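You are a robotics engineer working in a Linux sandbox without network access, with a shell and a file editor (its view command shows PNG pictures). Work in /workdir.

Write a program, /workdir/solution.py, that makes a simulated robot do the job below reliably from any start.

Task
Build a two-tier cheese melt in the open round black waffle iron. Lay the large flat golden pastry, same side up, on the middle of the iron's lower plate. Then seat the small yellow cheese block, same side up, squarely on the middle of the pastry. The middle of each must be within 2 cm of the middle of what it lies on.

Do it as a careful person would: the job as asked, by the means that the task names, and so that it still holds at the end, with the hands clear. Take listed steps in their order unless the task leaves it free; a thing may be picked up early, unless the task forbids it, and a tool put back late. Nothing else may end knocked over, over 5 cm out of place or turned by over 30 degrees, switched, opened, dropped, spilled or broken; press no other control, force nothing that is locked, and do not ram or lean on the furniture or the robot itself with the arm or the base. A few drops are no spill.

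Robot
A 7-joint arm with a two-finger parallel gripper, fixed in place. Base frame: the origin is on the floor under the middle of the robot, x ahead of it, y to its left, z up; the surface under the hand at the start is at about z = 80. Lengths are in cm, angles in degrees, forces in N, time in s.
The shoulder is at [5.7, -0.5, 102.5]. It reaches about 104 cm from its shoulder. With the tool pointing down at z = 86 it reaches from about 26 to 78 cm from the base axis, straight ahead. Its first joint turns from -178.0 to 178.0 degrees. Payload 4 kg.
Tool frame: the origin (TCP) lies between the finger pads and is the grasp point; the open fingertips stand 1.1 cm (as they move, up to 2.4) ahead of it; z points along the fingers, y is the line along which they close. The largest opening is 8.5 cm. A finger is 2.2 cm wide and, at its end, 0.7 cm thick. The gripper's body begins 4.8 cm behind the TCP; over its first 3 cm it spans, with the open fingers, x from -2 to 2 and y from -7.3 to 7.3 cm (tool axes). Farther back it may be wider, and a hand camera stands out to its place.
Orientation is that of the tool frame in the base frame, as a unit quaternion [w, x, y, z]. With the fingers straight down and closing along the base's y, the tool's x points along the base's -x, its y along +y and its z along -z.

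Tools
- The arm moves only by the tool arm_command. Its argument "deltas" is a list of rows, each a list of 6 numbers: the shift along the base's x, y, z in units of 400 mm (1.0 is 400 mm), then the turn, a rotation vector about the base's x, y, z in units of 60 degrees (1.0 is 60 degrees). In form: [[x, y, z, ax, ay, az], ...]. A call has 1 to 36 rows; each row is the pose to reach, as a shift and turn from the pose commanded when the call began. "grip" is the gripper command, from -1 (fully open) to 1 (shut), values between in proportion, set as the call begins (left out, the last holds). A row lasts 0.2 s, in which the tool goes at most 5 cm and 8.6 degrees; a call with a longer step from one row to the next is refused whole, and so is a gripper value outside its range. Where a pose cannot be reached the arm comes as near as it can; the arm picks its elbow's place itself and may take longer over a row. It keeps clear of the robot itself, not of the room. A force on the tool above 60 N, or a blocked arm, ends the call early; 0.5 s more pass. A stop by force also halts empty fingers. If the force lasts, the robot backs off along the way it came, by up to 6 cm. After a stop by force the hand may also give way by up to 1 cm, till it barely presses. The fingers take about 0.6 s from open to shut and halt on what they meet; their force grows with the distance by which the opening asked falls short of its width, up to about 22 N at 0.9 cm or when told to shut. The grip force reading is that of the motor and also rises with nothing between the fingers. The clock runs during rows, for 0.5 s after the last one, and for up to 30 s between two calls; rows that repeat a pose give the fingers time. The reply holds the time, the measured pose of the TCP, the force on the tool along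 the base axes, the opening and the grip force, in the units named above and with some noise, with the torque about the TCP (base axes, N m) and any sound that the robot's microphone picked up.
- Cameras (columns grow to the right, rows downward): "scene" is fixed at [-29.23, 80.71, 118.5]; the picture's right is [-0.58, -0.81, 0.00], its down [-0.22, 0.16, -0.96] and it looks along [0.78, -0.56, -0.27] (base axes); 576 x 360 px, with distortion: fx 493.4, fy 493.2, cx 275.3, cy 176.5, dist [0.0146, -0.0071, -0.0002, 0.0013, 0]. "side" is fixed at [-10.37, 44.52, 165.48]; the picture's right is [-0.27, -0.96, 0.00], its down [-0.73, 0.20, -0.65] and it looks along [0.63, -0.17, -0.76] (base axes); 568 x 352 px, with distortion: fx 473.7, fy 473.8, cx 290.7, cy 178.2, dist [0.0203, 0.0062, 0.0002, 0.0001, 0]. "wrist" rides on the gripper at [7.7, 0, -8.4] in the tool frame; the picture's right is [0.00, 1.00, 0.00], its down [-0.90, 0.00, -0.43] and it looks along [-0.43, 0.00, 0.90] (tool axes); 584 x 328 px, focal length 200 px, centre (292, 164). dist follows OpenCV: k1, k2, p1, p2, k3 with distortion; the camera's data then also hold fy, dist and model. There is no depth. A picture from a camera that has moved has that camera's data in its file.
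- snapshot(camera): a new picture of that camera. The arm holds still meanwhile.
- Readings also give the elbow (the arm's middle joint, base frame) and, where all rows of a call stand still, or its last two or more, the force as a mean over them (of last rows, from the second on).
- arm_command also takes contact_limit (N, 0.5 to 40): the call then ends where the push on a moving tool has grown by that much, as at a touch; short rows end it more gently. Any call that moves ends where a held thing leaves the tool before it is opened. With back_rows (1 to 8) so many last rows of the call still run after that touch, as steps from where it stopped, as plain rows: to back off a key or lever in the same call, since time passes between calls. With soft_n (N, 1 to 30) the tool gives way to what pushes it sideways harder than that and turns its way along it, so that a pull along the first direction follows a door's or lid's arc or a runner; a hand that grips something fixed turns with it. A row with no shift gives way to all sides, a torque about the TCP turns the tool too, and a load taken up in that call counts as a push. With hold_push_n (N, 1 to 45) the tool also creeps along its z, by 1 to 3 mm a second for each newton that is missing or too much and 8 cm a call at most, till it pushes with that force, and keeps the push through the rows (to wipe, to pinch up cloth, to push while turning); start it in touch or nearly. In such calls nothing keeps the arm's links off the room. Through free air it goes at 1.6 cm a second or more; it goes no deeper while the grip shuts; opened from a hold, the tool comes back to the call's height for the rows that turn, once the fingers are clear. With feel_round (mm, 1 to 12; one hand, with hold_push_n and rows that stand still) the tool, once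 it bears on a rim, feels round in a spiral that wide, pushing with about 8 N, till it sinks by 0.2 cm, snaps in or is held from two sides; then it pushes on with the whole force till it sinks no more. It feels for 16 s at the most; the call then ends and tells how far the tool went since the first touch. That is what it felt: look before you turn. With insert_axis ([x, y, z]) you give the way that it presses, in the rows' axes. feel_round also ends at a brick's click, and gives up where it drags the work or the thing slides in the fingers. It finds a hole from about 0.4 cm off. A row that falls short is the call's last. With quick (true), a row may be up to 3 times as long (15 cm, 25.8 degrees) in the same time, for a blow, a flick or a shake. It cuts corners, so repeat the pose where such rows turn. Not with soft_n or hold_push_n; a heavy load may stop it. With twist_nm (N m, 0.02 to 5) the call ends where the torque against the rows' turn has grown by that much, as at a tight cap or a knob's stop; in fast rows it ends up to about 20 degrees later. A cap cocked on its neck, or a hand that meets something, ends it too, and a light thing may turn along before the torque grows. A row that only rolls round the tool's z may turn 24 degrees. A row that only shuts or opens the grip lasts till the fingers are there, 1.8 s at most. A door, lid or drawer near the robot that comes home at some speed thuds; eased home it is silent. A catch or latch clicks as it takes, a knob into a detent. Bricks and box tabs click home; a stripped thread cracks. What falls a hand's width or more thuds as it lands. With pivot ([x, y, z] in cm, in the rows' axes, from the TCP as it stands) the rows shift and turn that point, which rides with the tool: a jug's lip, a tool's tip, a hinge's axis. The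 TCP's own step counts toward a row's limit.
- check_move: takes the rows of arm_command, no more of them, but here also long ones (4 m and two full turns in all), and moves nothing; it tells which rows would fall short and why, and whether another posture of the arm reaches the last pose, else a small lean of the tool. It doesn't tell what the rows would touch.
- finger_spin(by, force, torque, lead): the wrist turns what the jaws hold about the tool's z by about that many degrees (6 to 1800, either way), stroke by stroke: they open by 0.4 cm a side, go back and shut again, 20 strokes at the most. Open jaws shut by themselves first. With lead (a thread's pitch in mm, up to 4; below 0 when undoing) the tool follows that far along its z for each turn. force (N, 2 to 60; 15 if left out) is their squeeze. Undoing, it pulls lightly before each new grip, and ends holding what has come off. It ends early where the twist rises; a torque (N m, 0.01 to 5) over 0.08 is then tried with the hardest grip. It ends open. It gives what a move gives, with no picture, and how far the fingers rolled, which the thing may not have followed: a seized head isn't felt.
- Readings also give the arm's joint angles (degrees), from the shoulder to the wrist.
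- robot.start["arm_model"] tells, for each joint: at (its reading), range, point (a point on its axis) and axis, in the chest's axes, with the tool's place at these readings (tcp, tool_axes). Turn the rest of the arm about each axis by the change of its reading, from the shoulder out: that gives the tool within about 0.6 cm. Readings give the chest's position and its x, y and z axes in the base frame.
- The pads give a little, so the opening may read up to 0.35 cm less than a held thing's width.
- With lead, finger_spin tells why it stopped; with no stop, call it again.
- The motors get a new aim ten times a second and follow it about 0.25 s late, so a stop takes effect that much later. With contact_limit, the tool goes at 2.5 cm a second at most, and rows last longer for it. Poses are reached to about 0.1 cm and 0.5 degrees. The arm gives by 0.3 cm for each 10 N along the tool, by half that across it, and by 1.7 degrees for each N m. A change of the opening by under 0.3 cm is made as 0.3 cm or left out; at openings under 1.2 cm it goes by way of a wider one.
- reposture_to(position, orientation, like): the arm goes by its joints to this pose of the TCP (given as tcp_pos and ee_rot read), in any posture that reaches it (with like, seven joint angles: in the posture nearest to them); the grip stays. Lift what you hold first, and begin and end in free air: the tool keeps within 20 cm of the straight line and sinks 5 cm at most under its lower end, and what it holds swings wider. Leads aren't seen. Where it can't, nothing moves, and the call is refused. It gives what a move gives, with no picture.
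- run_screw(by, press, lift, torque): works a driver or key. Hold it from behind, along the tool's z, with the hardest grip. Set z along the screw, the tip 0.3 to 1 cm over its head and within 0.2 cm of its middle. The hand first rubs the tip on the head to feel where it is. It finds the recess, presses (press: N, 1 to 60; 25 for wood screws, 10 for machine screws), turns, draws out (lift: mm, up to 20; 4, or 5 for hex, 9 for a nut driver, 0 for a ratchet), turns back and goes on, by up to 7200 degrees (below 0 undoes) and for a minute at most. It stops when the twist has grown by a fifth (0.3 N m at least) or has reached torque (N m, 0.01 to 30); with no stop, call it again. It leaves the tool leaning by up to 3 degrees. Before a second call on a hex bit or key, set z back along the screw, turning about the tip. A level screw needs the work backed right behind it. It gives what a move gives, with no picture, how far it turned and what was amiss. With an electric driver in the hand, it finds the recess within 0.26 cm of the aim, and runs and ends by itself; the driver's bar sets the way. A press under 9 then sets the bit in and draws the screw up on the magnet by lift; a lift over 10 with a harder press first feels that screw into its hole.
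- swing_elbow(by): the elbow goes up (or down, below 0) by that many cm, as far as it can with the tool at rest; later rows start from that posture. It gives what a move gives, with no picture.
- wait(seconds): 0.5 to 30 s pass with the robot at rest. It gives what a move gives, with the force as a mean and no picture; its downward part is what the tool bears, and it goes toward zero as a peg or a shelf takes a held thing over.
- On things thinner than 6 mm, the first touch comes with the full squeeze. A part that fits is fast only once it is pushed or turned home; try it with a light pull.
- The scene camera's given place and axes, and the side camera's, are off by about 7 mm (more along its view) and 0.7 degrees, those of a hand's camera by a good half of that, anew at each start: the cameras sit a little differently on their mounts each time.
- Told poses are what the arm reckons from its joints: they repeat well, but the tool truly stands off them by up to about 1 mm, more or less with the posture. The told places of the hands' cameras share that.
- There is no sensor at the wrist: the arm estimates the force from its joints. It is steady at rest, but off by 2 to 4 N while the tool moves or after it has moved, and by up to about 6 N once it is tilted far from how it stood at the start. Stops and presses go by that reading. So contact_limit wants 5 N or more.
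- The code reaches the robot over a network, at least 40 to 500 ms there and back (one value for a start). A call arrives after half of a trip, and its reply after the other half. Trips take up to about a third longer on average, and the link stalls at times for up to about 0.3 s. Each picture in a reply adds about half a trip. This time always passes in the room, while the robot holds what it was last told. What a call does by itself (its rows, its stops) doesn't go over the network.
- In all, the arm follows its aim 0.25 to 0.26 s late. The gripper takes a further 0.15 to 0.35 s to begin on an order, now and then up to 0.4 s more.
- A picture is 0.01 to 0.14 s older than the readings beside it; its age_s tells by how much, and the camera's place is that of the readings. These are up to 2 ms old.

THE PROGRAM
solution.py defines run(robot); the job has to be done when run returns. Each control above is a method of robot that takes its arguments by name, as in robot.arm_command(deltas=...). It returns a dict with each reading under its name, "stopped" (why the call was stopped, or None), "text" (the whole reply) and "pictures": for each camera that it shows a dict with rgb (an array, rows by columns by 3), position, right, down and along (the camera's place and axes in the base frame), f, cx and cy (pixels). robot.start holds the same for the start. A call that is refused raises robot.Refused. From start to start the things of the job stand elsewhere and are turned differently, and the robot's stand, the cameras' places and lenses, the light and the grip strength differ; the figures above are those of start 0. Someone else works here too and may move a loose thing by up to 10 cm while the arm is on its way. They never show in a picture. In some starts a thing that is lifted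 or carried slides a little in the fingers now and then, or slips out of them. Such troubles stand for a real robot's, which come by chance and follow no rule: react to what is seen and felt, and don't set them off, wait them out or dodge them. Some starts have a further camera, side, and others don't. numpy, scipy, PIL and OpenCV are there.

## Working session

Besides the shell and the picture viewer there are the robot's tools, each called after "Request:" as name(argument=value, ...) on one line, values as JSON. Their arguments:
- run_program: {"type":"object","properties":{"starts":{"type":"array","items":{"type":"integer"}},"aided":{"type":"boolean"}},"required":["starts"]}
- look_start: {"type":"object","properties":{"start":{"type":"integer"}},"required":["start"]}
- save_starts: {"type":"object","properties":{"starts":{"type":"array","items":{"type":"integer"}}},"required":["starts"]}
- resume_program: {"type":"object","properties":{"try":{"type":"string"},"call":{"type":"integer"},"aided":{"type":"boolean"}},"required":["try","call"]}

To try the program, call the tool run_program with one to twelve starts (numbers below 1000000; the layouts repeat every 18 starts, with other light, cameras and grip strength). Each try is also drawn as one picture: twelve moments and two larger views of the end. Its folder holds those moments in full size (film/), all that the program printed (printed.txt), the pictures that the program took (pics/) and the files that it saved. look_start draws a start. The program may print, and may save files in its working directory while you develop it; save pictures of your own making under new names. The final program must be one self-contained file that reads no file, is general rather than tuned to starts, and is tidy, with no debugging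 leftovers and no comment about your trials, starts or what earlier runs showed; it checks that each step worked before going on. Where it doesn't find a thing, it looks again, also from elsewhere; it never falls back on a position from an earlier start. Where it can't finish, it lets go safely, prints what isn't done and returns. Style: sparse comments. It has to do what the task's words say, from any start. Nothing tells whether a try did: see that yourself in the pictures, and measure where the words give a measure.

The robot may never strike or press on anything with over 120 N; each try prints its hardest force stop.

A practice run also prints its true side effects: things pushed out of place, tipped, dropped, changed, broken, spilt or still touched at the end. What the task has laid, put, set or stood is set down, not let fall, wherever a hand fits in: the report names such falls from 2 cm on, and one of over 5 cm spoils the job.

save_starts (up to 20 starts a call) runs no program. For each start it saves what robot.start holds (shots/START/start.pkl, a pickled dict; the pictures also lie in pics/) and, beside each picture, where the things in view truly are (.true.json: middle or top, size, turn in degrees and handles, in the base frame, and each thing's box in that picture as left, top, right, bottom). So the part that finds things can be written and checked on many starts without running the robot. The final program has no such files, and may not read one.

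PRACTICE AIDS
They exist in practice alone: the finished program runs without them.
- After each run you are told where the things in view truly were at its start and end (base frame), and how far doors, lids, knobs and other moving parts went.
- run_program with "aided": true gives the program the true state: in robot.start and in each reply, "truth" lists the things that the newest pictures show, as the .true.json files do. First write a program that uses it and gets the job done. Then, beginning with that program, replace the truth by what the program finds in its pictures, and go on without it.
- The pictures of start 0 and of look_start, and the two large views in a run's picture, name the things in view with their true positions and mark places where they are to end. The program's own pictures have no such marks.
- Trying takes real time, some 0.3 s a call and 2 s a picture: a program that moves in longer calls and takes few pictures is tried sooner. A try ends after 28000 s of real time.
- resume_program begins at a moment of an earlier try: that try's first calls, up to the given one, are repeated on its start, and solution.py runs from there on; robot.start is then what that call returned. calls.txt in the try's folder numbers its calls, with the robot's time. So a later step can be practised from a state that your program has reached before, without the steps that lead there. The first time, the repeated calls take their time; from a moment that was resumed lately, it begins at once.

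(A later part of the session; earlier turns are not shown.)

```bash
cd /workdir; ls; ls runs | tail -15; wc -l dev/main.py; cat dev/main.py | sed -n 1,520p
```

```text
dev
pics
runs
shots
solution.py
start0
030_start301
030_start302
030_start303
030_start304
030_start305
030_start306
030_start307
030_start308
031_start300
031_start309
031_start310
031_start311
031_start312
031_start313
031_start314
1034 dev/main.py
"""Build the cheese melt: pastry onto the waffle iron's lower plate, cheese block onto the pastry.

Lengths are in cm, angles in degrees, forces in N.
"""
from dataclasses import dataclass, replace

import cv2
import numpy as np
from scipy.ndimage import map_coordinates
from scipy.spatial.transform import Rotation

COUNTER_Z = 80.0
UP = np.array([0.0, 0.0, 1.0])


def unit(angle):
    a = np.radians(angle)
    return np.stack([np.cos(a), np.sin(a), np.zeros_like(a)], -1)


def wrap(angle, period=360):
    return (angle + period / 2) % period - period / 2


def apart(a, b):
    """Horizontal distance."""
    return np.linalg.norm((a - b)[..., :2], axis=-1)


def grid(*axes):
    return np.stack(np.meshgrid(*axes, indexing="ij"), -1).reshape(-1, len(axes))


# ---------------------------------------------------------------- hand camera

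def tip_length(opening):
    """How far the fingertips stand ahead of the TCP."""
    return np.interp(opening, [0.0, 3.0, 4.5, 6.0, 7.0, 8.5], [2.4, 2.3, 2.15, 1.85, 1.6, 1.1])


def hand_parts(opening):
    """Convex pieces of the gripper, in the tool frame."""
    half, tip = opening / 2, tip_length(opening)
    parts = [grid((-3.7, 3.7), (-4.3, 4.3), (-9.0, -8.2)), grid((-2.0, 2.0), (-4.3, 4.3), (-8.2, -6.5))]
    for side in (-1, 1):
        pad = grid((-1.2, 1.2), side * np.array([half, half + 0.8]), (tip, tip - 3.8))
        joint = grid((-1.5, 1.5), side * np.array([half, half + 1.7]), (tip - 3.8, tip - 5.0))
        link = grid((-2.0, 2.0), side * np.array([half * 0.6, half + 3.1]), (tip - 6.0, -8.5))
        parts += [np.vstack([pad, joint]), np.vstack([joint, link])]
    return parts


class View:
    """A hand-camera picture; shift corrects the camera's told place, in the tool frame."""

    def __init__(self, picture, tcp, tool, opening, shift):
        self.tcp, self.tool = tcp, tool
        self.origin = np.asarray(picture["position"]) + tool @ shift
        self.axes = np.array([picture[k] for k in ("right", "down", "along")])
        self.f = picture["f"]
        self.middle = np.array([picture["cx"], picture["cy"]]) - 0.5
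        rgb = cv2.GaussianBlur(picture["rgb"].astype(np.float32), (0, 0), 0.7)
        self.grey = np.log(rgb.mean(2) + 8)
        tones = np.log(rgb + 35)
        tones -= np.median(tones - tones[..., 1:2], axis=(0, 1))
        red, green, blue = np.moveaxis(tones, 2, 0)
        glare = np.clip((rgb[..., 1] - 235) / 15, 0, 1)
        self.yellow = np.where(rgb[..., 0] > 246, green, np.minimum(red, green)) - blue + 0.06 * glare
        self.yellow_or_glare = np.maximum(self.yellow, 0.3 * glare)
        self.orange = np.abs(red - green)
        hand = np.zeros(self.grey.shape, np.uint8)
        for part in hand_parts(opening):
            cv2.fillConvexPoly(hand, cv2.convexHull(self.project(tcp + part @ tool.T).astype(np.int32)), 1)
        self.free = 1.0 - cv2.dilate(hand, np.ones((3, 3), np.uint8))

    def hide(self, points):
        """Ignore what lies behind the convex body with these corners."""
        cv2.fillConvexPoly(self.free, cv2.convexHull(self.project(points).astype(np.int32)), 0)
        self.free = cv2.erode(self.free, np.ones((3, 3), np.uint8))

    def project(self, points):
        local = (points - self.origin) @ self.axes.T
        return local[..., :2] / np.maximum(local[..., 2:], 0.5) * self.f + self.middle

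    def scale(self, point):
        """Pixels per cm at this point."""
        return self.f / np.linalg.norm(point - self.origin)

    def ground(self, pixels, z):
        """Where the rays through these pixels meet the level z."""
        flat = (pixels - self.middle) / self.f
        rays = np.concatenate([flat, np.ones_like(flat[..., :1])], -1) @ self.axes
        return self.origin + rays * (z - self.origin[2]) / np.minimum(rays[..., 2:], -1e-3)

    @staticmethod
    def read(image, pixels):
        return map_coordinates(image, [pixels[..., 1], pixels[..., 0]], order=1, mode="nearest")

    def shows(self, pixels):
        return map_coordinates(self.free, [pixels[..., 1], pixels[..., 0]], order=0) > 0.5


def mount_shift(views):
    """The camera's offset on its mount, from the light strips on the open finger pads."""
    x, (y0, y1), (z0, z1), gap = 1.1, (4.36, 4.91), (-2.68, 0.8), 0.09
    pairs = []
    for side in (-1, 1):
        for z in np.linspace(z0 + 0.25, z1 - 0.25, 12):
            pairs += [[(x, side * (y + k * gap), z) for k in (way, -way)] for y, way in ((y0, 1), (y1, -1))]
        for y in np.linspace(y0 + 0.15, y1 - 0.15, 4):
            pairs += [[(x, side * y, z + k * 1.5 * gap) for k in (way, -way)] for z, way in ((z0, 1), (z1, -1))]
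    pairs = np.array(pairs)
    best = np.zeros(3)
    for step, count in ((0.1, 15), (0.04, 3), (0.015, 3)):
        shifts = best + grid(*[np.arange(-count, count + 1) * step] * 3)
        score = 0
        for view in views:
            grey = view.read(view.grey, view.project(view.tcp + (pairs - shifts[:, None, None]) @ view.tool.T))
            score += np.tanh((grey[..., 0] - grey[..., 1]) / 0.35).mean(1) / len(views)
        best = shifts[score.argmax()]
    return best, score.max()


# ---------------------------------------------------------------- waffle iron

PLATE_Z = COUNTER_Z + 4.1
RIM_CIRCLES = ((9.35, 4.9), (8.7, 5.6), (8.1, 5.0))  # radius, height over the counter
RIM_TOP = COUNTER_Z + 5.8
LID_BACK, LID_HEIGHT, LID_RADIUS, LID_LEAN = 8.3, 15.0, 9.3, 6.0


@dataclass
class Iron:
    """Middle of the lower plate's top, and the direction from there to the lid."""
    centre: np.ndarray
    heading: float

    def at(self, ahead, left, z):
        place = self.centre + ahead * unit(self.heading) + left * unit(self.heading + 90)
        return np.array([place[0], place[1], z])

    def ahead(self, point):
        return (point - self.centre) @ unit(self.heading)

    def left(self, point):
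        return (point - self.centre) @ unit(self.heading + 90)


def masked_mean(values, shown, least):
    return (values * shown).sum(-1) / np.maximum(shown.sum(-1), least * shown.shape[-1])


def lid_score(view, places, band):
    """How well a dark upright disc before a light wall fits each (x, y, heading)."""
    back, left = unit(places[:, 2]), unit(places[:, 2] + 90)
    rise = UP * np.cos(np.radians(LID_LEAN)) - back * np.sin(np.radians(LID_LEAN))
    centre = np.c_[places[:, :2], np.full(len(places), COUNTER_Z + LID_HEIGHT)] + LID_BACK * back
    turn = unit(np.arange(5, 360, 10.0))
    spokes = turn[:, :1] * left[:, None] + turn[:, 1:2] * rise[:, None]
    core, inner, outer = (view.project(centre[:, None] + r * spokes)
                          for r in (LID_RADIUS / 2, LID_RADIUS - band, LID_RADIUS + band))
    inside = np.maximum(view.read(view.grey, inner), view.read(view.grey, core))
    contrast = np.tanh((view.read(view.grey, outer) - inside) / 0.8)
    return masked_mean(contrast, view.shows(outer) & view.shows(inner), 0.55)


def rim_score(view, places):
    """How well the plate's rim circles fit each (x, y)."""
    spokes, tangents = unit(np.arange(0, 360, 5.0)), unit(np.arange(90, 450, 5.0))
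    score = 0
    for radius, height in RIM_CIRCLES:
        ring = np.c_[places[:, :2], np.full(len(places), COUNTER_Z + height)][:, None] + radius * spokes
        pixels = view.project(ring)
        along = view.project(ring + 0.1 * tangents) - pixels
        along /= np.linalg.norm(along, axis=-1, keepdims=True) + 1e-9
        across, lengthwise = (np.tanh(np.abs(view.read(view.grey, pixels + d) - view.read(view.grey, pixels - d)) / 0.15)
                              for d in (along[..., ::-1] * (1, -1), along))
        score += masked_mean(across - lengthwise, view.shows(pixels), 0.5)
    return score / len(RIM_CIRCLES)


def spot_iron(view):
    """The iron's rough place, from its open lid, or None."""
    places = grid(np.arange(-15, 55, 1.5), np.arange(-45, 45, 1.5), np.arange(-45, 46, 15.0))
    places[:, :2] += view.origin[:2]
    scores = lid_score(view, places, 1.5)
    places = places[scores.argmax()] + grid(np.arange(-3, 3.1, 0.5), np.arange(-4, 4.1, 0.5), np.arange(-20, 21, 4.0))
    scores = lid_score(view, places, 0.6)
    x, y, heading = places[scores.argmax()]
    return Iron(np.array([x, y, PLATE_Z]), heading) if scores.max() > 0.55 else None


def refine_iron(view, iron, reach=3.0, turn=True):
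    """The iron's exact place, from its rim, or None."""
    place = iron.centre[:2]
    for span, step in ((reach, 0.2), (0.2, 0.04)):
        places = place + grid(*[np.arange(-span, span + step / 2, step)] * 2)
        scores = rim_score(view, places)
        place = places[scores.argmax()]
    if scores.max() < 0.25:
        return None
    heading = iron.heading
    if turn:
        places = grid(place[:1], place[1:], heading + np.arange(-25, 25.1, 0.5))
        heading = places[lid_score(view, places, 0.3).argmax(), 2]
    return Iron(np.array([*place, PLATE_Z]), heading)


# ---------------------------------------------------------------- pail

PAIL_FOOT, PAIL_RADIUS, PAIL_TOP = 8.3, 9.4, COUNTER_Z + 15.0


def pail_score(view, places, band):
    """How well a white wall, from a foot on the counter up to a shaded mouth, fits each (x, y)."""
    towards = np.degrees(np.arctan2(*(view.origin[:2] - places).T[::-1]))
    spokes = unit(towards[:, None] + np.arange(-80, 81, 8.0))
    score = 0
    for radius, z, outward in ((PAIL_FOOT, COUNTER_Z, band), (PAIL_RADIUS - 0.6, PAIL_TOP, -band)):
        centre = np.c_[places, np.full(len(places), z)][:, None]
        wall, beyond = (view.project(centre + r * spokes) for r in (radius - outward, radius + outward))
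        contrast = np.tanh((view.read(view.grey, wall) - view.read(view.grey, beyond)) / 0.3)
        score += masked_mean(contrast, view.shows(wall) & view.shows(beyond), 0.6) / 2
    return score


def spot_pail(view, iron):
    """The middle of a pail that stands near the iron, or None."""
    places = iron.centre[:2] + grid(np.arange(-25, 15, 1.0), np.arange(-45, 45, 1.0))
    places = places[apart(places, iron.centre[:2]) > 16]
    places = places[pail_score(view, places, 1.0).argmax()] + grid(*[np.arange(-1.5, 1.6, 0.2)] * 2)
    scores = pail_score(view, places, 0.5)
    return np.array([*places[scores.argmax()], COUNTER_Z]) if scores.max() > 0.62 else None


def behind_pail(view, pail, point):
    if pail is None:
        return False
    sight = np.linspace(view.origin, point, 30)
    return ((apart(sight, pail) < PAIL_RADIUS + 0.3) & (sight[:, 2] < PAIL_TOP)).any()


# ---------------------------------------------------------------- food

def slab(size, corner, edge):
    """Vertices of a block with rounded corners and bevelled edges."""
    half = np.array(size) / 2
    arc = unit(np.linspace(0, 90, 4))[:, :2]
    layers = [np.c_[half[:2] - corner + (corner - inset) * arc, np.full(4, z)]
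              for inset, z in ((edge, half[2]), (0, half[2] - edge))]
    return (np.vstack(layers)[:, None] * grid(*[(-1, 1)] * 3)).reshape(-1, 3)


@dataclass(frozen=True, eq=False)
class Food:
    name: str
    size: tuple
    shape: np.ndarray
    roughness: float   # how far its outline departs from the shape
    not_orange: float  # how much orange counts against it at an edge
    symmetry: float    # turn between the ways to grip it
    opening: float     # jaws round it
    closing: tuple     # openings that lead to the grip
    tighter: float     # opening for a grip that turns out weak
    tip_gap: float     # fingertips over its underside
    give: float        # how far the hand may sink on once the held food touches down


PASTRY = Food("pastry", (10.6, 6.8, 2.2), slab((10.6, 6.8, 2.2), 1.6, 0.6), roughness=0.22, not_orange=0,
              symmetry=180, opening=8.5, closing=(6.5, 6.19, 5.88), tighter=5.57, tip_gap=0.15, give=5.0)
CHEESE = Food("cheese block", (5.0, 4.5, 3.5), slab((5.0, 4.5, 3.5), 0.25, 0.2), roughness=0.15, not_orange=2,
              symmetry=90, opening=7.0, closing=(5.3, 3.6), tighter=3.2, tip_gap=0.35, give=0.3)
TIERS = (PASTRY, CHEESE)

# How far a fit may stray from its guess: x, y, z, then turns about the food's own axes.
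FLAT = np.array([5.0, 5.0, 0.01, 0.1, 0.1, 45.0])
ASKEW = np.array([5.0, 5.0, 3.0, 20.0, 20.0, 45.0])
IN_HAND = np.array([0.5, 0.5, 0.5, 5.0, 10.0, 3.0])
GOOD_FIT, FAIR_FIT = 0.75, 0.6


@dataclass
class Pose:
    centre: np.ndarray
    turn: np.ndarray
    fit: float = 0.0

    @classmethod
    def flat(cls, centre, yaw):
        return cls(np.array(centre, float), Rotation.from_euler("z", yaw, degrees=True).as_matrix())

    @property
    def yaw(self):
        return np.degrees(np.arctan2(self.turn[1, 0], self.turn[0, 0]))

    @property
    def tilt(self):
        return np.degrees(np.arccos(min(1.0, self.turn[2, 2])))

    def place(self, points):
        return self.centre + points @ self.turn.T

    def local(self, points):
        return (points - self.centre) @ self.turn

    def within(self, frame):
        return Pose(frame.local(self.centre), frame.turn.T @ self.turn)

    def carried_by(self, frame):
        return Pose(frame.place(self.centre), frame.turn @ self.turn)


def outline(view, food, pose, count=72):
    """Points spread along the food's silhouette: in its own frame, as pixels, and their outward normals."""
    pixels = view.project(pose.place(food.shape))
    first = cv2.convexHull(pixels.astype(np.float32), returnPoints=False)[:, 0]
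    second = np.roll(first, -1)
    sides = pixels[second] - pixels[first]
    lengths = np.linalg.norm(sides, axis=1) + 1e-9
    ends = np.cumsum(lengths)
    marks = (np.arange(count) + 0.5) / count * ends[-1]
    k = np.searchsorted(ends, marks)
    share = ((ends[k] - marks) / lengths[k])[:, None]
    points = share * food.shape[first[k]] + (1 - share) * food.shape[second[k]]
    return points, view.project(pose.place(points)), sides[k, ::-1] / lengths[k, None] * (1, -1)


def rings(view, food, pose):
    """Visible pixels within the silhouette: round its core, near its border and at its very edge."""
    pixels = outline(view, food, pose)[1]
    middle = pixels.mean(0)
    return [ring[view.shows(ring)] for ring in (middle + k * (pixels - middle) for k in (0.45, 0.82, 0.93))]


def tint(view, food, pose):
    """The image in which the food stands out. Glare counts as yellow only where it bleaches the food."""
    inside = np.vstack(rings(view, food, pose)[:2])
    bleached = view.read(view.yellow_or_glare, inside) - view.read(view.yellow, inside) > 0.12
    return view.yellow_or_glare if bleached.sum() > 0.25 * len(inside) else view.yellow


def has_colour(view, food, pose):
    """Whether the food's colour fills the silhouette."""
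    core, border, edge = rings(view, food, pose)
    if len(border) < 12:
        return False
    image = tint(view, food, pose)
    if (view.read(image, np.vstack([core, border])) < 0.4 * np.median(view.read(image, border))).mean() > 0.2:
        return False
    yellow = np.percentile(view.read(view.yellow, np.vstack([border, edge])), 50 if image is view.yellow else 85)
    return 0.15 < yellow < 0.65 and np.median(view.read(view.orange, border)) < 0.65 * yellow


def edges_near(view, image, food, pose, reach):
    """The steepest fall in the image within reach of each visible silhouette point."""
    points, pixels, normals = outline(view, food, pose)
    span = 1.5 + reach * view.scale(pose.centre)
    offsets = np.arange(-span, span, 0.25)
    probes = pixels[:, None] + offsets[:, None] * normals[:, None]
    across = 1.5 * normals[:, None]
    fall = view.read(image, probes - across) - view.read(image, probes + across)
    best = (fall * view.shows(probes) * (1 - 0.5 * (offsets / span) ** 2)).argmax(1)
    rows = np.arange(len(pixels))
    shown = view.shows(pixels) & view.shows(pixels + 3 * normals)
    found = shown & (fall[rows, best] > 0.03) & (best > 0) & (best < len(offsets) - 1)
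    return points[found], probes[rows, best][found], normals[found], shown.mean()


def fit_food(view, food, guess, slack=FLAT, reaches=(1.5, 1.5, 1.0, 0.5, 0.25), least=0.55):
    """Fit the food's silhouette. The result's fit, 0 to 1, is the share of it that lies on edges."""
    def posed(v):
        step = v[:6] * slack
        return Pose(guess.centre + step[:3], guess.turn @ Rotation.from_rotvec(step[3:], degrees=True).as_matrix())

    def misses(v):
        bloom = 0.5 + 0.5 * v[6]
        return (normals * (view.project(posed(v).place(points)) - pixels)).sum(1) + bloom

    image = tint(view, food, guess) - food.not_orange * view.orange
    v = np.zeros(7)
    for reach in reaches:
        points, pixels, normals, shown = edges_near(view, image, food, posed(v), reach)
        miss = misses(v)
        slopes = np.array([misses(v + nudge) - miss for nudge in 1e-3 * np.eye(7)]).T / 1e-3
        step = np.zeros(7)
        for _ in range(6):
            weights = 0.25 / (1 + ((miss + slopes @ step) / (1 + 3 * reach)) ** 2)
            step = -np.linalg.solve(slopes.T * weights @ slopes + np.eye(7), slopes.T * weights @ miss + v)
        v = v + step
    pose = posed(v)
    allowed = 0.8 + food.roughness * view.scale(pose.centre)
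    if has_colour(view, food, pose):
        pose.fit = np.exp(-0.5 * (misses(v) / allowed) ** 2).sum() / 72 / max(shown, least)
    return pose


def yellow_patches(view):
    """Outlines of the yellow regions, whole and split into their paler and deeper parts, and of glaring ones."""
    def cleaned(mask):
        return cv2.morphologyEx((mask & (view.free > 0)).astype(np.uint8), cv2.MORPH_OPEN, np.ones((5, 5), np.uint8))

    masks = [view.yellow_or_glare > 0.2]
    count, labels = cv2.connectedComponents(cleaned((view.yellow > 0.12) & (view.yellow < 0.7)))
    for label in range(1, count):
        region = labels == label
        pale, deep = np.percentile(view.yellow[region], (35, 92))
        deeper = view.yellow > (pale + deep) / 2
        masks[-1:-1] = [region, region & (view.yellow > 0.6 * deep), region & deeper, region & ~deeper]
    for mask in masks:
        for contour in cv2.findContours(cleaned(mask), cv2.RETR_EXTERNAL, cv2.CHAIN_APPROX_SIMPLE)[0]:
            yield contour[:, 0].astype(float)


def spot_food(view, food, supports, guess=None):
    """Fits of the food to the picture, best first; supports lists (height, covers(point)) from the top down."""
    def is_steep(point):
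        return apart(point, view.origin) < 1.45 * (view.origin[2] - point[2])

    guesses = [] if guess is None else [guess]
    for pixels in yellow_patches(view):
        for level, covers in supports:
            z = level + food.size[2] / 2
            middle, (a, b), angle = cv2.minAreaRect(view.ground(pixels, z)[:, :2].astype(np.float32))
            centre = np.array([*middle, z])
            if covers(centre):
                is_new = all(np.linalg.norm(centre - g.centre) > 0.7 for g in guesses)
                if is_new and is_steep(centre) and 0.45 < a * b / (food.size[0] * food.size[1]) < 4:
                    guesses.append(Pose.flat(centre, angle if a > b else angle + 90))
                break
    turns = (0, 90, 45, 135) if food.symmetry == 90 else (0, 30, -30)
    starts = [Pose.flat(g.centre, g.yaw + turn) for g in guesses for turn in turns]
    poses = [fit_food(view, food, start) for start in starts]
    if max((p.fit for p in poses), default=0) < GOOD_FIT:
        for start in starts:
            pose = fit_food(view, food, start, ASKEW)
            rise = pose.centre[2] - start.centre[2]
            if 0.3 < rise < 4.5 and pose.fit > GOOD_FIT:
                pose.fit -= 0.08
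                poses.append(pose)
    return sorted((p for p in poses if p.fit > FAIR_FIT and is_steep(p.centre)), key=lambda p: -p.fit)


def spot_held(view, food, gripped):
    """The pose of a held food, which may have sunk or swung between the pads since it was gripped."""
    poses = []
    for swing, sink in ((0, 0.0), (0, 1.0), (20, 0.6), (-20, 0.6), (45, 1.2), (-45, 1.2)):
        turn = Rotation.from_rotvec(swing * view.tool[:, 1], degrees=True).as_matrix()
        guess = Pose(gripped.centre - sink * UP, turn @ gripped.turn)
        poses.append(fit_food(view, food, guess, IN_HAND, (1.0, 1.0, 0.6, 0.3), least=0.35))
    return max(poses, key=lambda pose: pose.fit - pose.tilt / 250)


# ---------------------------------------------------------------- arm

SHOULDER, WRIST_LENGTH, REACH = np.array([6.0, 0.0, 102.5]), 31.0, (30.0, 72.7)
MAX_OPENING, PAD_HALF_WIDTH = 8.5, 1.1


def azimuth(point):
    return np.degrees(np.arctan2(point[1] - SHOULDER[1], point[0] - SHOULDER[0]))


@dataclass
class Stance:
    """A tool pose with level jaws. At yaw 0 the camera is on the robot's side; lean tips it over the fingers."""
    tcp: np.ndarray
    yaw: float
    lean: float = 0.0

    @property
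    def tool(self):
        return Rotation.from_euler("yz", [180 + self.lean, self.yaw], degrees=True).as_matrix()

    def back(self, distance):
        return self.to(self.tcp - distance * self.tool[:, 2])

    def to(self, tcp):
        return Stance(np.array(tcp, float), self.yaw, self.lean)

    def at_height(self, z):
        return self.to([*self.tcp[:2], z])

    def is_like(self, other):
        return apart(self.tcp, other.tcp) < 2.5 and abs(self.yaw - other.yaw) < 20 and self.lean == other.lean

    @property
    def stretch(self):
        return np.linalg.norm(self.back(WRIST_LENGTH).tcp - SHOULDER)

    def raised(self, height):
        """Straight above this stance, but drawn in as far as the arm's reach demands."""
        above = self.to(self.tcp + height * UP)
        return above.to(above.tcp - 1.05 * max(0.0, above.stretch - REACH[1]) * unit(azimuth(above.tcp)))


class Arm:
    def __init__(self, robot):
        self.robot = robot
        self.yaw = 0.0
        self.shift = np.zeros(3)
        self.note(robot.start)

    def note(self, reply):
        self.reply = reply
        self.tcp = np.array(reply["tcp_pos"], float)
        self.tool = Rotation.from_quat(np.roll(reply["ee_rot"], -1)).as_matrix()
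        self.yaw += wrap(np.degrees(np.arctan2(-self.tool[0, 1], self.tool[1, 1])) - self.yaw)
        self.opening, self.grip_force = reply["opening"], reply["grasp_force"]

    @property
    def stance(self):
        along = self.tool[:, 2]
        return Stance(self.tcp, self.yaw, np.degrees(np.arctan2(-along @ unit(self.yaw), -along[2])))

    @property
    def frame(self):
        return Pose(self.tcp, self.tool)

    @property
    def is_twisted(self):
```

```bash
cd /workdir; sed -n 520,1100p dev/main.py; cat dev/wrap.py; cat dev/lg.sh
```

```text
    def is_twisted(self):
        """Whether the wrist has flipped over or a rolling joint is at its stop."""
        joints = np.array(self.reply["joint angles"])
        return joints[5] < 0 or np.abs(joints).max() > 173

    @property
    def was_struck(self):
        return "force" in (self.reply["stopped"] or "")

    def untwist(self, point):
        """Swing by the joints into the usual posture, with the tool pointing down at this point."""
        turn = azimuth(point)
        self.yaw = 0.0
        self.note(self.robot.reposture_to(position=list(point), orientation=[0, 0, 1, 0],
                                          like=[turn, 18, 0, 64, 0, 98, 180 - turn]))

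    def move(self, *stances, step=4.0, **options):
        """Go through the stances in straight lines; tell whether the last was reached."""
        path = [self.stance]
        for goal in stances:
            start = path[-1]
            angles = np.array([goal.yaw - start.yaw, goal.lean - start.lean])
            count = int(max(np.linalg.norm(goal.tcp - start.tcp) / step, np.linalg.norm(angles) / 7)) + 1
            path += [Stance(start.tcp + k * (goal.tcp - start.tcp), start.yaw + k * angles[0], start.lean + k * angles[1])
                     for k in np.arange(1, count + 1) / count]
        for first in range(1, len(path), 24):
            part = path[first:first + 24]
            rows = [[*(s.tcp - self.tcp) / 40, *Rotation.from_matrix(s.tool @ self.tool.T).as_rotvec(degrees=True) / 60]
                    for s in part]
            self.note(self.robot.arm_command(deltas=np.array(rows).tolist(), **options))
            error = Rotation.from_matrix(part[-1].tool @ self.tool.T).magnitude()
            if self.reply["stopped"] or np.linalg.norm(part[-1].tcp - self.tcp) > 0.6 or np.degrees(error) > 3:
                return False
        return True

    def grip(self, opening):
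        self.note(self.robot.arm_command(deltas=[[0.0] * 6] * 3, grip=1 - 2 * opening / MAX_OPENING))

    def steady_grip(self):
        """The grip force, once the fingers have come to rest."""
        readings = [(self.opening, self.grip_force)]
        for _ in range(8):
            self.note(self.robot.wait(seconds=0.5))
            readings.append((self.opening, self.grip_force))
            if len(readings) > 2 and (np.ptp(readings[-3:], axis=0) < (0.1, 1.5)).all():
                break
        return np.median(readings[-3:], axis=0)[1]

    def view_of(self, reply):
        return View(reply["pictures"]["wrist"], self.tcp, self.tool, self.opening, self.shift)

    def look(self):
        return self.view_of(self.robot.snapshot(camera="wrist"))


# ---------------------------------------------------------------- choosing a grasp

HAND_BULK = np.vstack([grid((6.0, 9.7), (-2.0, 2.0), (-7.0, -10.5)),
                       grid((-4.5, 0.0, 4.5), (-3.0, 3.0), (-11.0, -16.0, -21.0, -26.0))])


def grasp_stance(food, pose, yaw, lean):
    """Puts the lowest point of the pads beside the food's middle, so that it stays balanced if it slides."""
    stance = Stance(pose.centre - (food.size[2] / 2 - food.tip_gap) * UP, yaw, lean)
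    lowest = np.array([-PAD_HALF_WIDTH if lean else 0.0, 0.0, tip_length(max(food.closing[-1], 4.5))])
    return stance.to(stance.tcp - stance.tool @ lowest + (0.2 if lean else 0.0) * unit(yaw))


def clutter(view, food, pose, grasp):
    """Share of sharp edges, other than the food's own, where the fingers come down."""
    sides = food.opening / 2 + np.arange(-0.3, 2.3, 0.2)
    zone = grid(np.arange(-1.6, 1.7, 0.4), np.r_[-sides, sides], (0.0,))
    pixels = view.project(grasp.tcp + zone @ grasp.tool.T)
    own = outline(view, food, pose)[1].astype(np.float32)
    other = np.array([cv2.pointPolygonTest(own, tuple(p), True) < -4 for p in pixels]) & view.shows(pixels)
    slope = np.hypot(*np.gradient(cv2.GaussianBlur(view.grey, (0, 0), 0.8)))
    return (other & (view.read(slope, pixels) > 0.06)).mean()


def crowding(food, stance, iron, pail):
    """A cost for coming near the iron's lid and rim, the pail, or other things beside the iron."""
    points = stance.tcp + np.vstack([*hand_parts(food.opening), HAND_BULK]) @ stance.tool.T
    ahead, aside, z = iron.ahead(points), np.abs(iron.left(points)), points[:, 2]
    lid_face = LID_BACK - (z - COUNTER_Z - LID_HEIGHT) * np.tan(np.radians(LID_LEAN))
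    into_lid = (ahead - lid_face + 1.0)[(aside < LID_RADIUS) & (z < COUNTER_Z + 28)]
    on_rim = (np.abs(apart(points, iron.centre) - 8.7) < 1.0) & (z < RIM_TOP)
    beside = (ahead + 15)[(aside > 9.0) & (aside < 32) & (z < COUNTER_Z + (17 if pail is None else 10))]
    cost = 4 * into_lid.max(initial=0) + 3 * on_rim.any() + 0.3 * beside.max(initial=0)
    if pail is not None:
        wall = np.interp(z, (COUNTER_Z, PAIL_TOP - 4), (PAIL_FOOT, PAIL_RADIUS))
        cost += 4 * (wall + 0.7 - apart(points, pail))[z < PAIL_TOP + 2].max(initial=0)
    return cost


def grasps(food, pose):
    """The reachable ways to grip the food, each with a cost that favours an upright, unstrained wrist."""
    bearing = azimuth(pose.centre)
    for turn in np.arange(0, 360, food.symmetry):
        yaw = bearing - 180 + wrap(pose.yaw + turn - bearing + 180)
        strain = max(0, yaw - bearing + 8, bearing - 270 - yaw)
        for lean in (0, 30, 38, 46, 54):
            grasp = grasp_stance(food, pose, yaw, lean)
            if all(REACH[0] < s.stretch < REACH[1] for s in (grasp, grasp.to(grasp.tcp + 2.5 * UP))):
                yield lean / 15 + strain / 3 + 0.5 * (turn % 180 != 0), grasp


# ---------------------------------------------------------------- the job

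LANE = -22.0          # the way along the counter, this far in front of the plate's middle
HOVER = 11.0          # over a grasp, for a first look
CARRY_LIFT = 5.3      # clears the loose blocks on the counter
WEAK_GRIP, NO_GRIP = 1.4, 0.7
PASTRY_TOP = 2.1
AIMED_MISS, ALLOWED_MISS = 1.1, 1.7
SURVEY_Z = 116.0
FREE_AIR = np.array([33.0, 32.0, SURVEY_Z])
SURVEY_POINTS = ((33, 35), (42, 20), (28, 50), (44, 38), (22, 30), (42, -2), (36, -24))


class Unfinished(Exception):
    pass


class Slipped(Unfinished):
    pass


@dataclass
class Hold:
    """A food in the fingers; the poses are in the tool frame."""
    food: Food
    squeezed: Food
    taken_at: Stance
    gripped: Pose
    hanging: Pose
    sag: float = 0.0  # how much lower it reaches than when it was gripped


class Job:
    def __init__(self, robot):
        self.arm = Arm(robot)
        self.view = self.arm.view_of(robot.start)
        self.iron = None
        self.pail = None
        self.hold = None
        self.poses = dict.fromkeys(TIERS)
        self.placed = dict.fromkeys(TIERS, False)

    # Looking

    def look(self):
        self.view = self.arm.look()
        return self.view

    def overviews(self):
        """Views from high over one part of the counter after another."""
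        for x, y in SURVEY_POINTS:
            point = np.array([x, y, SURVEY_Z])
            self.travel(Stance(point, min(0, azimuth(point) - 15)))
            yield self.look()

    def survey(self):
        yield self.view
        yield from self.overviews()

    def calibrate(self):
        views = [self.view]
        if self.arm.opening < MAX_OPENING - 0.15:
            self.arm.grip(MAX_OPENING)
            views = []
        for view in self.overviews():
            views.append(view)
            shift, score = mount_shift(views)
            if score > 0.6:
                self.arm.shift = shift
                view.origin = view.origin + view.tool @ shift
                return
        raise Unfinished("the hand camera does not show the fingers")

    def find_iron(self):
        for view in self.survey():
            rough = spot_iron(view)
            if rough is None:
                continue
            over = Stance(rough.at(-11, 0, SURVEY_Z - 9), rough.heading)
            if self.arm.tcp[2] > SURVEY_Z - 5:
                self.arm.move(over.to(rough.at(-16, 0, SURVEY_Z - 3)))
            self.travel(over)
            exact = refine_iron(self.look(), spot_iron(self.view) or rough)
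            if exact is not None:
                pail = spot_pail(self.view, exact)
                self.iron, self.pail = exact, self.pail if pail is None else pail
                return
        raise Unfinished("the waffle iron was not found")

    def supports(self, food):
        levels = [(PLATE_Z, lambda p: apart(p, self.iron.centre) < 7.0),
                  (COUNTER_Z, lambda p: apart(p, SHOULDER) < 100 and p[0] > 12)]
        pastry = self.poses[PASTRY]
        if food is CHEESE and pastry is not None:
            top = pastry.centre[2] - PASTRY.size[2] / 2 + PASTRY_TOP
            levels.insert(0, (top, lambda p: (np.abs(pastry.local(p)[:2]) < np.array(PASTRY.size[:2]) / 2).all()))
        return levels

    def spot(self, food, view, missed=()):
        """The food's pose in this view, or None."""
        for pose in spot_food(view, food, self.supports(food), self.poses[food]):
            letdowns = sum(apart(pose.centre, place) < 3 for place in missed)
            if letdowns < 2 and not behind_pail(view, self.pail, pose.centre):
                self.poses[food] = pose
                return pose
        return None

    def find(self, food, missed=()):
        """Search the counter; places where the food was twice sought in vain come last."""
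        for places in (missed, ()):
            if any(self.spot(food, view, places) for view in self.survey()):
                return
        raise Unfinished(f"the {food.name} was not found")

    def inspect(self, last):
        """Look into the iron, again from farther off if in doubt, and judge the tiers up to the last one laid."""
        for ahead, height in ((-2, 16), (-6, 19)):
            self.travel(Stance(self.iron.at(ahead, 0, PLATE_Z + height), self.iron.heading))
            iron = refine_iron(self.look(), self.iron, turn=False)
            if iron is None:
                self.find_iron()
            else:
                self.iron = iron
            self.placed = dict.fromkeys(TIERS, False)
            self.placed[PASTRY] = self.is_seated(PASTRY, AIMED_MISS if last is PASTRY else ALLOWED_MISS)
            if self.placed[PASTRY] and last is CHEESE:
                self.placed[CHEESE] = self.is_seated(CHEESE, AIMED_MISS)
            if self.placed[last]:
                return

    def is_seated(self, food, miss):
        pose = self.spot(food, self.view)
        if pose is None:
            return False
        middle, heading = self.goal(food)
        square = food is PASTRY or abs(wrap(pose.yaw - heading, 90)) < 12
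        return square and apart(pose.centre, middle) < miss and abs(pose.centre[2] - food.size[2] / 2 - middle[2]) < 1.0

    # Moving

    def route(self, goal, z):
        """Stances at height z that lead to goal without passing near the back of the counter."""
        now, iron = self.arm.stance, self.iron
        aside = abs(iron.left(now.tcp) - iron.left(goal.tcp))
        if apart(now.tcp, goal.tcp) < 11 and abs(now.yaw - goal.yaw) < 40 and aside < 5:
            return []
        return [s.to(iron.at(LANE, iron.left(s.tcp), z)) for s in (now, goal) if iron.ahead(s.tcp) > LANE]

    def way_to(self, goal):
        now, way = self.arm.stance, []
        if self.iron is not None:
            floor = PLATE_Z + 13 if apart(now.tcp, self.iron.centre) < 14 else COUNTER_Z + 11
            way = [now.raised(floor - now.tcp[2])] if now.tcp[2] < floor - 1 else []
            way += self.route(goal, float(np.clip(goal.tcp[2], COUNTER_Z + 14, COUNTER_Z + 20)))
        return *way, goal

    def travel(self, goal):
        """Take the empty hand to goal; a twisted arm is first straightened out in free air."""
        arm = self.arm
        if not arm.is_twisted and (arm.move(*self.way_to(goal)) or not arm.is_twisted):
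            return
        arm.move(*self.way_to(arm.stance.to(FREE_AIR)))
        if arm.tcp[2] < FREE_AIR[2] - 8:
            arm.move(arm.stance.at_height(FREE_AIR[2]))
        if arm.tcp[2] > FREE_AIR[2] - 8:
            arm.untwist(FREE_AIR)
        arm.move(*self.way_to(goal))

    def withdraw(self):
        now = self.arm.stance
        self.arm.move(now.raised(np.clip(SURVEY_Z - 16 - now.tcp[2], 0, HOVER)), step=2.0)

    # Picking up

    def choose_grasp(self, food, blocked):
        """The grasp with the most room that has not been blocked before."""
        pose, now = self.poses[food], self.arm.stance
        options = []
        for cost, grasp in grasps(food, pose):
            cost += max(crowding(food, grasp.raised(h), self.iron, self.pail) for h in np.linspace(0, HOVER, 5))
            cost += 25 * clutter(self.view, food, pose, grasp) + abs(grasp.yaw - now.yaw) / 150
            options.append((cost + 5 * sum(grasp.is_like(other) for other in blocked), grasp))
        if not options:
            raise Unfinished(f"the {food.name} is out of reach")
        return min(options, key=lambda option: option[0])[1]

    def aim(self, food, blocked):
        """Hover over the food till the best grasp settles; None if the food is not seen there."""
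        grasp = None
        for _ in range(3):
            choice = self.choose_grasp(food, blocked)
            if grasp and choice.is_like(grasp):
                break
            grasp = choice
            self.travel(grasp.raised(HOVER))
            if not self.spot(food, self.look()):
                return None
        return grasp if apart(grasp.tcp, self.poses[food].centre) < 3.5 else None

    def descend(self, food, grasp, blocked):
        """Bring the open fingers round the food, looking on the way; False if it moved or the way is blocked."""
        arm = self.arm
        arm.grip(food.opening)
        for height, drift in ((5.0, 1.5), (0.0, 0.8)):
            pose = self.poses[food]
            grasp = grasp_stance(food, pose, grasp.yaw + wrap(pose.yaw - grasp.yaw, food.symmetry), grasp.lean)
            goal = grasp.raised(height)
            arm.move(grasp.raised(max(height, 3.5)), goal, step=0.5, contact_limit=6)
            if arm.tcp[2] > goal.tcp[2] + 0.25:
                arm.move(goal, step=0.2, contact_limit=6)
            seen = self.spot(food, self.look())
            if not (apart(seen.centre, pose.centre) < drift if seen else has_colour(self.view, food, pose)):
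                return False
            if np.linalg.norm(arm.tcp - goal.tcp) > 0.8:
                blocked.append(grasp)
                return False
        return True

    def close_on(self, food):
        """Close by small steps, which spare the soft pastry; tell whether the food is held."""
        arm = self.arm
        for opening in food.closing:
            arm.grip(opening)
        force = arm.steady_grip()
        if force < WEAK_GRIP:
            arm.grip(food.tighter)
            force = arm.steady_grip()
        if force < NO_GRIP:
            arm.grip(food.opening)
            return False
        length, width = sorted(food.size[:2], key=lambda side: -abs(side - arm.opening))
        squeezed = replace(food, shape=food.shape * (length / food.size[0], arm.opening / food.size[1], 1))
        gripped = Pose.flat(self.poses[food].centre, arm.yaw).within(arm.frame)
        gripped.centre[1] = 0.0
        self.hold = Hold(food, squeezed, arm.stance, gripped, gripped)
        return True

    def pick_up(self, food):
        missed, blocked = [], []
        if self.poses[food] is None:
            self.find(food)
        for _ in range(12):
            expected = self.poses[food].centre
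            grasp = self.aim(food, blocked)
            if grasp is not None:
                if not self.descend(food, grasp, blocked):
                    continue
                if self.close_on(food):
                    return
                self.withdraw()
                self.look()
            missed.append(expected)
            self.find(food, missed)
        raise Unfinished(f"the {food.name} could not be gripped")

    # Carrying and setting down

    def check_hold(self):
        """See how the held food hangs; raises Slipped if it is gone."""
        arm, hold = self.arm, self.hold
        gripped = hold.gripped.carried_by(arm.frame)
        pose = spot_held(self.look(), hold.squeezed, gripped)
        slid = np.linalg.norm(pose.centre - gripped.centre) if pose.fit > FAIR_FIT else np.inf
        if slid > 1.2 and arm.grip_force < 2 * WEAK_GRIP and arm.steady_grip() < NO_GRIP:
            self.hold = None
            raise Slipped(f"the {hold.food.name} slipped out of the fingers")
        if slid < 3.0:
            hold.hanging = pose.within(arm.frame)
            lowest_then, lowest_now = (p.place(hold.squeezed.shape)[:, 2].min() for p in (gripped, pose))
            hold.sag = max(0.0, lowest_then - lowest_now)

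    def carry(self, *stances, step=3.0):
        """Move with the held food, higher by as much as it sags."""
        for goal in stances:
            for _ in range(5):
                sag = self.hold.sag
                arrived = self.arm.move(goal.raised(max(0.0, sag - 0.4)), step=step)
                struck = self.arm.was_struck
                self.check_hold()
                if struck or arrived and self.hold.sag < sag + 0.8:
                    break
            if not arrived:
                raise Unfinished(f"the way with the {self.hold.food.name} is blocked or out of reach")

    def goal(self, food):
        """The middle and direction of what the food is to lie on."""
        if food is PASTRY:
            return self.iron.centre, self.iron.heading
        pastry, heading = self.poses[PASTRY], self.iron.heading
        return np.array([*pastry.centre[:2], PLATE_Z + PASTRY_TOP]), heading + wrap(pastry.yaw - heading, 90)

    def sees_goal(self):
        """Update the goal from the newest view; False if it is no longer there."""
        view, hold = self.view, self.hold
        view.hide(hold.hanging.carried_by(self.arm.frame).place(hold.food.shape))
        iron = refine_iron(view, self.iron, turn=False)
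        if iron is None:
            return False
        self.iron = iron
        if hold.food is CHEESE:
            pastry = fit_food(view, PASTRY, self.poses[PASTRY], least=0.25)
            if pastry.fit < FAIR_FIT or apart(pastry.centre, iron.centre) > ALLOWED_MISS:
                return False
            if apart(pastry.centre, self.poses[PASTRY].centre) > 0.5:
                self.poses[PASTRY] = pastry
        return True

    def seat(self):
        """The stance that rests the held food on its goal. A leaning hand leans away from the lid."""
        hold = self.hold
        middle, heading = self.goal(hold.food)
        lean = round(hold.taken_at.lean)
        stance = Stance(middle, heading - 180, lean) if lean > 10 else Stance(middle, heading)
        z = middle[2] + hold.food.size[2] / 2 - (stance.tool @ hold.gripped.centre)[2] + 0.05
        return stance.to(middle - stance.tool @ hold.hanging.centre).at_height(z)

    def set_down(self, seat):
        """Ease the held food down till it rests, and let go."""
        arm, food = self.arm, self.hold.food
        z = seat.tcp[2] + max(0.0, self.hold.sag - food.give)
        arm.move(seat.at_height(arm.tcp[2]), step=1.0)
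        for rise, step in ((1.3, 0.5), (1.3, 0.25), (0.0, 0.15)):
            if arm.tcp[2] > z + rise + 0.15:
                arm.move(seat.at_height(z + rise), step=step, contact_limit=5)
        if arm.tcp[2] > z + 0.9:
            arm.move(seat.at_height(z), step=0.15, contact_limit=5)
        arm.grip(food.opening)
        self.hold = None

    def put_back(self):
        spot = self.hold.taken_at
        z = max(self.arm.tcp[2], spot.tcp[2] + 2)
        self.carry(self.arm.stance.at_height(z), *self.route(spot, z), spot.at_height(z))
        self.set_down(spot)

    def deliver(self):
        """Carry the held food low over the counter and in over the iron's front, and set it down."""
        food, iron, start, seat = self.hold.food, self.iron, self.arm.stance, self.seat()
        clear_z = seat.tcp[2] + (3.4 if food is PASTRY else 2.3)
        self.carry(start.raised(1.5), step=0.75)
        if apart(start.tcp, iron.centre) < 13 and abs(start.yaw - seat.yaw) < 100:
            self.carry(start.at_height(max(clear_z, start.tcp[2] + 1.5)))
            stops = (0.0,)
        else:
            z = start.tcp[2] + CARRY_LIFT
            gate = seat.to(iron.at(LANE, 0, z))
            self.carry(start.raised(CARRY_LIFT), *self.route(gate, z), gate, gate.to(iron.at(LANE + 3, 0, clear_z)))
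            stops = (5.0, 0.0)
        for short in stops:
            self.carry(seat.to(seat.tcp - short * unit(iron.heading)).at_height(clear_z), step=2.5)
            goal_seen = self.sees_goal()
            seat = self.seat()
        if goal_seen:
            self.set_down(seat)
            middle, heading = self.goal(food)
            self.poses[food] = Pose.flat(middle + food.size[2] / 2 * UP, heading)
        else:
            self.put_back()

    def transfer(self, food):
        for _ in range(10):
            self.pick_up(food)
            try:
                self.deliver()
                self.withdraw()
                return
            except Slipped as slip:
                print(f"Picking up again: {slip}.")
                self.arm.grip(MAX_OPENING)
                self.withdraw()
                self.look()
                self.find(food)
        raise Unfinished(f"the {food.name} keeps slipping out of the fingers")

    def build(self):
        self.calibrate()
        overview = self.view
        self.find_iron()
        for food in TIERS:
            self.spot(food, overview)
        for _ in range(8):
            food = CHEESE if self.placed[PASTRY] else PASTRY
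            self.transfer(food)
            self.inspect(food)
            if self.placed[CHEESE]:
                return
        raise Unfinished("the tiers would not stay centred")

    def stand_clear(self):
        try:
            if self.hold is not None:
                self.put_back()
        except Unfinished:
            if self.hold is not None:
                self.set_down(self.arm.stance.at_height(self.hold.taken_at.tcp[2]))
        self.arm.grip(MAX_OPENING)
        if self.iron is not None:
            self.travel(Stance(self.iron.at(-12, 0, SURVEY_Z - 10), self.iron.heading))


def run(robot):
    job = Job(robot)
    for step in (job.build, job.stand_clear):
        try:
            step()
        except (Unfinished, robot.Refused) as reason:
            print(f"Stopped: {reason}.")
    for food, done in job.placed.items():
        print(f"The {food.name} is {'in place' if done else 'NOT in place'}.")


# ---- development wrapper
import pickle as _pk, traceback as _tb
_run = run
def _log(*a): print(*a, file=open('log.txt', 'a'))
class _Spy:
    def __init__(s, r): s._r = r; s.start = r.start; s.Refused = r.Refused; s.L = [('start', r.start)]; s.last = r.start
    def __getattr__(s, n):
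        def f(**k):
            r = getattr(s._r, n)(**k)
            who = [x.name for x in _tb.extract_stack()[:-1] if x.name not in ('look', 'move', 'f')][-1]
            if n == 'snapshot': s.L.append((who, {**s.last, **r})); _log('  pic', len(s.L) - 1, who)
            else:
                s.last = {a: b for a, b in r.items() if a != 'pictures'}
                _log(who, r['time'], r['tcp_pos'], 'F', r['contact_force'], 'o', r['opening'], r['grasp_force'], 'j7', r['joint angles'][6], (r['stopped'] or '')[:60], 'REACH' if 'out of reach' in r['text'] else '')
            return r
        return f
def _trace(o, name, fmt):
    g = o[name] if isinstance(o, dict) else getattr(o, name)
    def h(*a, **k):
        r = g(*a, **k); _log('   ', name, fmt(r, a)); return r
    o.__setitem__(name, h) if isinstance(o, dict) else setattr(o, name, h)
_p = lambda p: p and f'{p.centre.round(2)} yaw {p.yaw:.1f} tilt {np.degrees(np.arccos(min(1, p.turn[2, 2]))):.0f} fit {p.fit:.2f}'
_trace(Job, 'spot', lambda r, a: f'{a[1].name} {_p(r)}')
_trace(globals(), 'spot_held', lambda r, a: _p(r))
_trace(Job, 'check_hold', lambda r, a: f'sag {a[0].hold.sag:.2f} off {a[0].hold.hanging.centre-a[0].hold.gripped.centre}')
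_trace(Job, 'sees_goal', lambda r, a: r)
_trace(globals(), 'refine_iron', lambda r, a: r)
_trace(Job, 'choose_grasp', lambda r, a: r)
_trace(globals(), 'spot_pail', lambda r, a: r)
_trace(globals(), 'mount_shift', lambda r, a: r)
def run(robot):
    np.set_printoptions(precision=2, suppress=True)
    s = _Spy(robot)
    try: _run(s)
    finally: _pk.dump(s.L, open('log.pkl', 'wb'))
#!/bin/bash
cut -c1-175 /workdir/runs/$1/log.txt | sed -E 's/np.float(64|32)//g; s/stopped in row ([0-9]+): the held thing left.*/LEFT\1/; s/stopped in row ([0-9]+): the force on.*/TOUCH\1/; s/Stance\(tcp=array//; s/([0-9]\.[0-9]{2})[0-9]+/\1/g' | sed -n "${2:-1},${3:-400}p"
```

```bash
cd /workdir; cat runs/030_start300/calls.txt | cut -c1-150 | sed -n 1,140p; cat runs/030_start300/printed.txt
```

```text
1 2.6 s arm_command
2 2.9 s snapshot
3 5.6 s arm_command
4 6.9 s arm_command
5 7.2 s snapshot
6 12.6 s arm_command
7 12.8 s snapshot
8 15.1 s arm_command
9 18.7 s arm_command
10 18.9 s snapshot
11 20.7 s arm_command
12 21.0 s snapshot
13 22.5 s arm_command
14 26.1 s arm_command
15 26.3 s snapshot
16 29.5 s arm_command
17 29.8 s snapshot
18 31.9 s arm_command
19 33.7 s arm_command
20 35.2 s arm_command
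21 36.5 s wait
22 37.8 s wait
23 39.1 s arm_command
24 39.4 s snapshot
25 40.7 s arm_command
26 41.0 s snapshot
27 42.9 s arm_command
28 43.2 s snapshot
29 47.1 s arm_command
30 47.4 s snapshot
31 48.7 s arm_command
32 49.0 s snapshot
33 51.1 s arm_command
34 51.4 s snapshot
35 52.9 s arm_command
36 53.2 s snapshot
37 54.4 s arm_command
38 56.4 s arm_command
39 58.9 s arm_command
40 60.7 s arm_command
41 62.6 s arm_command
42 68.8 s arm_command
43 69.0 s snapshot
44 70.3 s arm_command
45 70.6 s snapshot
46 72.7 s arm_command
47 73.9 s arm_command
48 75.4 s arm_command
49 75.7 s snapshot
50 80.9 s arm_command
51 81.2 s snapshot
52 82.8 s arm_command
53 86.2 s arm_command
54 86.5 s snapshot
55 89.9 s arm_command
56 90.1 s snapshot
57 92.1 s arm_command
58 94.4 s arm_command
59 95.7 s wait
60 96.9 s wait
61 98.3 s arm_command
62 98.5 s snapshot
63 99.9 s arm_command
64 100.1 s snapshot
65 105.6 s arm_command
66 105.8 s snapshot
67 107.0 s arm_command
68 107.2 s snapshot
69 108.4 s arm_command
70 108.7 s snapshot
71 109.8 s arm_command
72 110.1 s snapshot
73 111.2 s arm_command
74 111.5 s snapshot
75 112.6 s arm_command
76 112.9 s snapshot
77 117.8 s arm_command
78 118.1 s snapshot
79 119.2 s arm_command
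80 121.8 s arm_command
81 124.3 s arm_command
82 126.1 s arm_command
83 127.9 s arm_command
84 133.4 s arm_command
Stopped: the way with the cheese block is blocked or out of reach.
The pastry is in place.
The cheese block is NOT in place.
```

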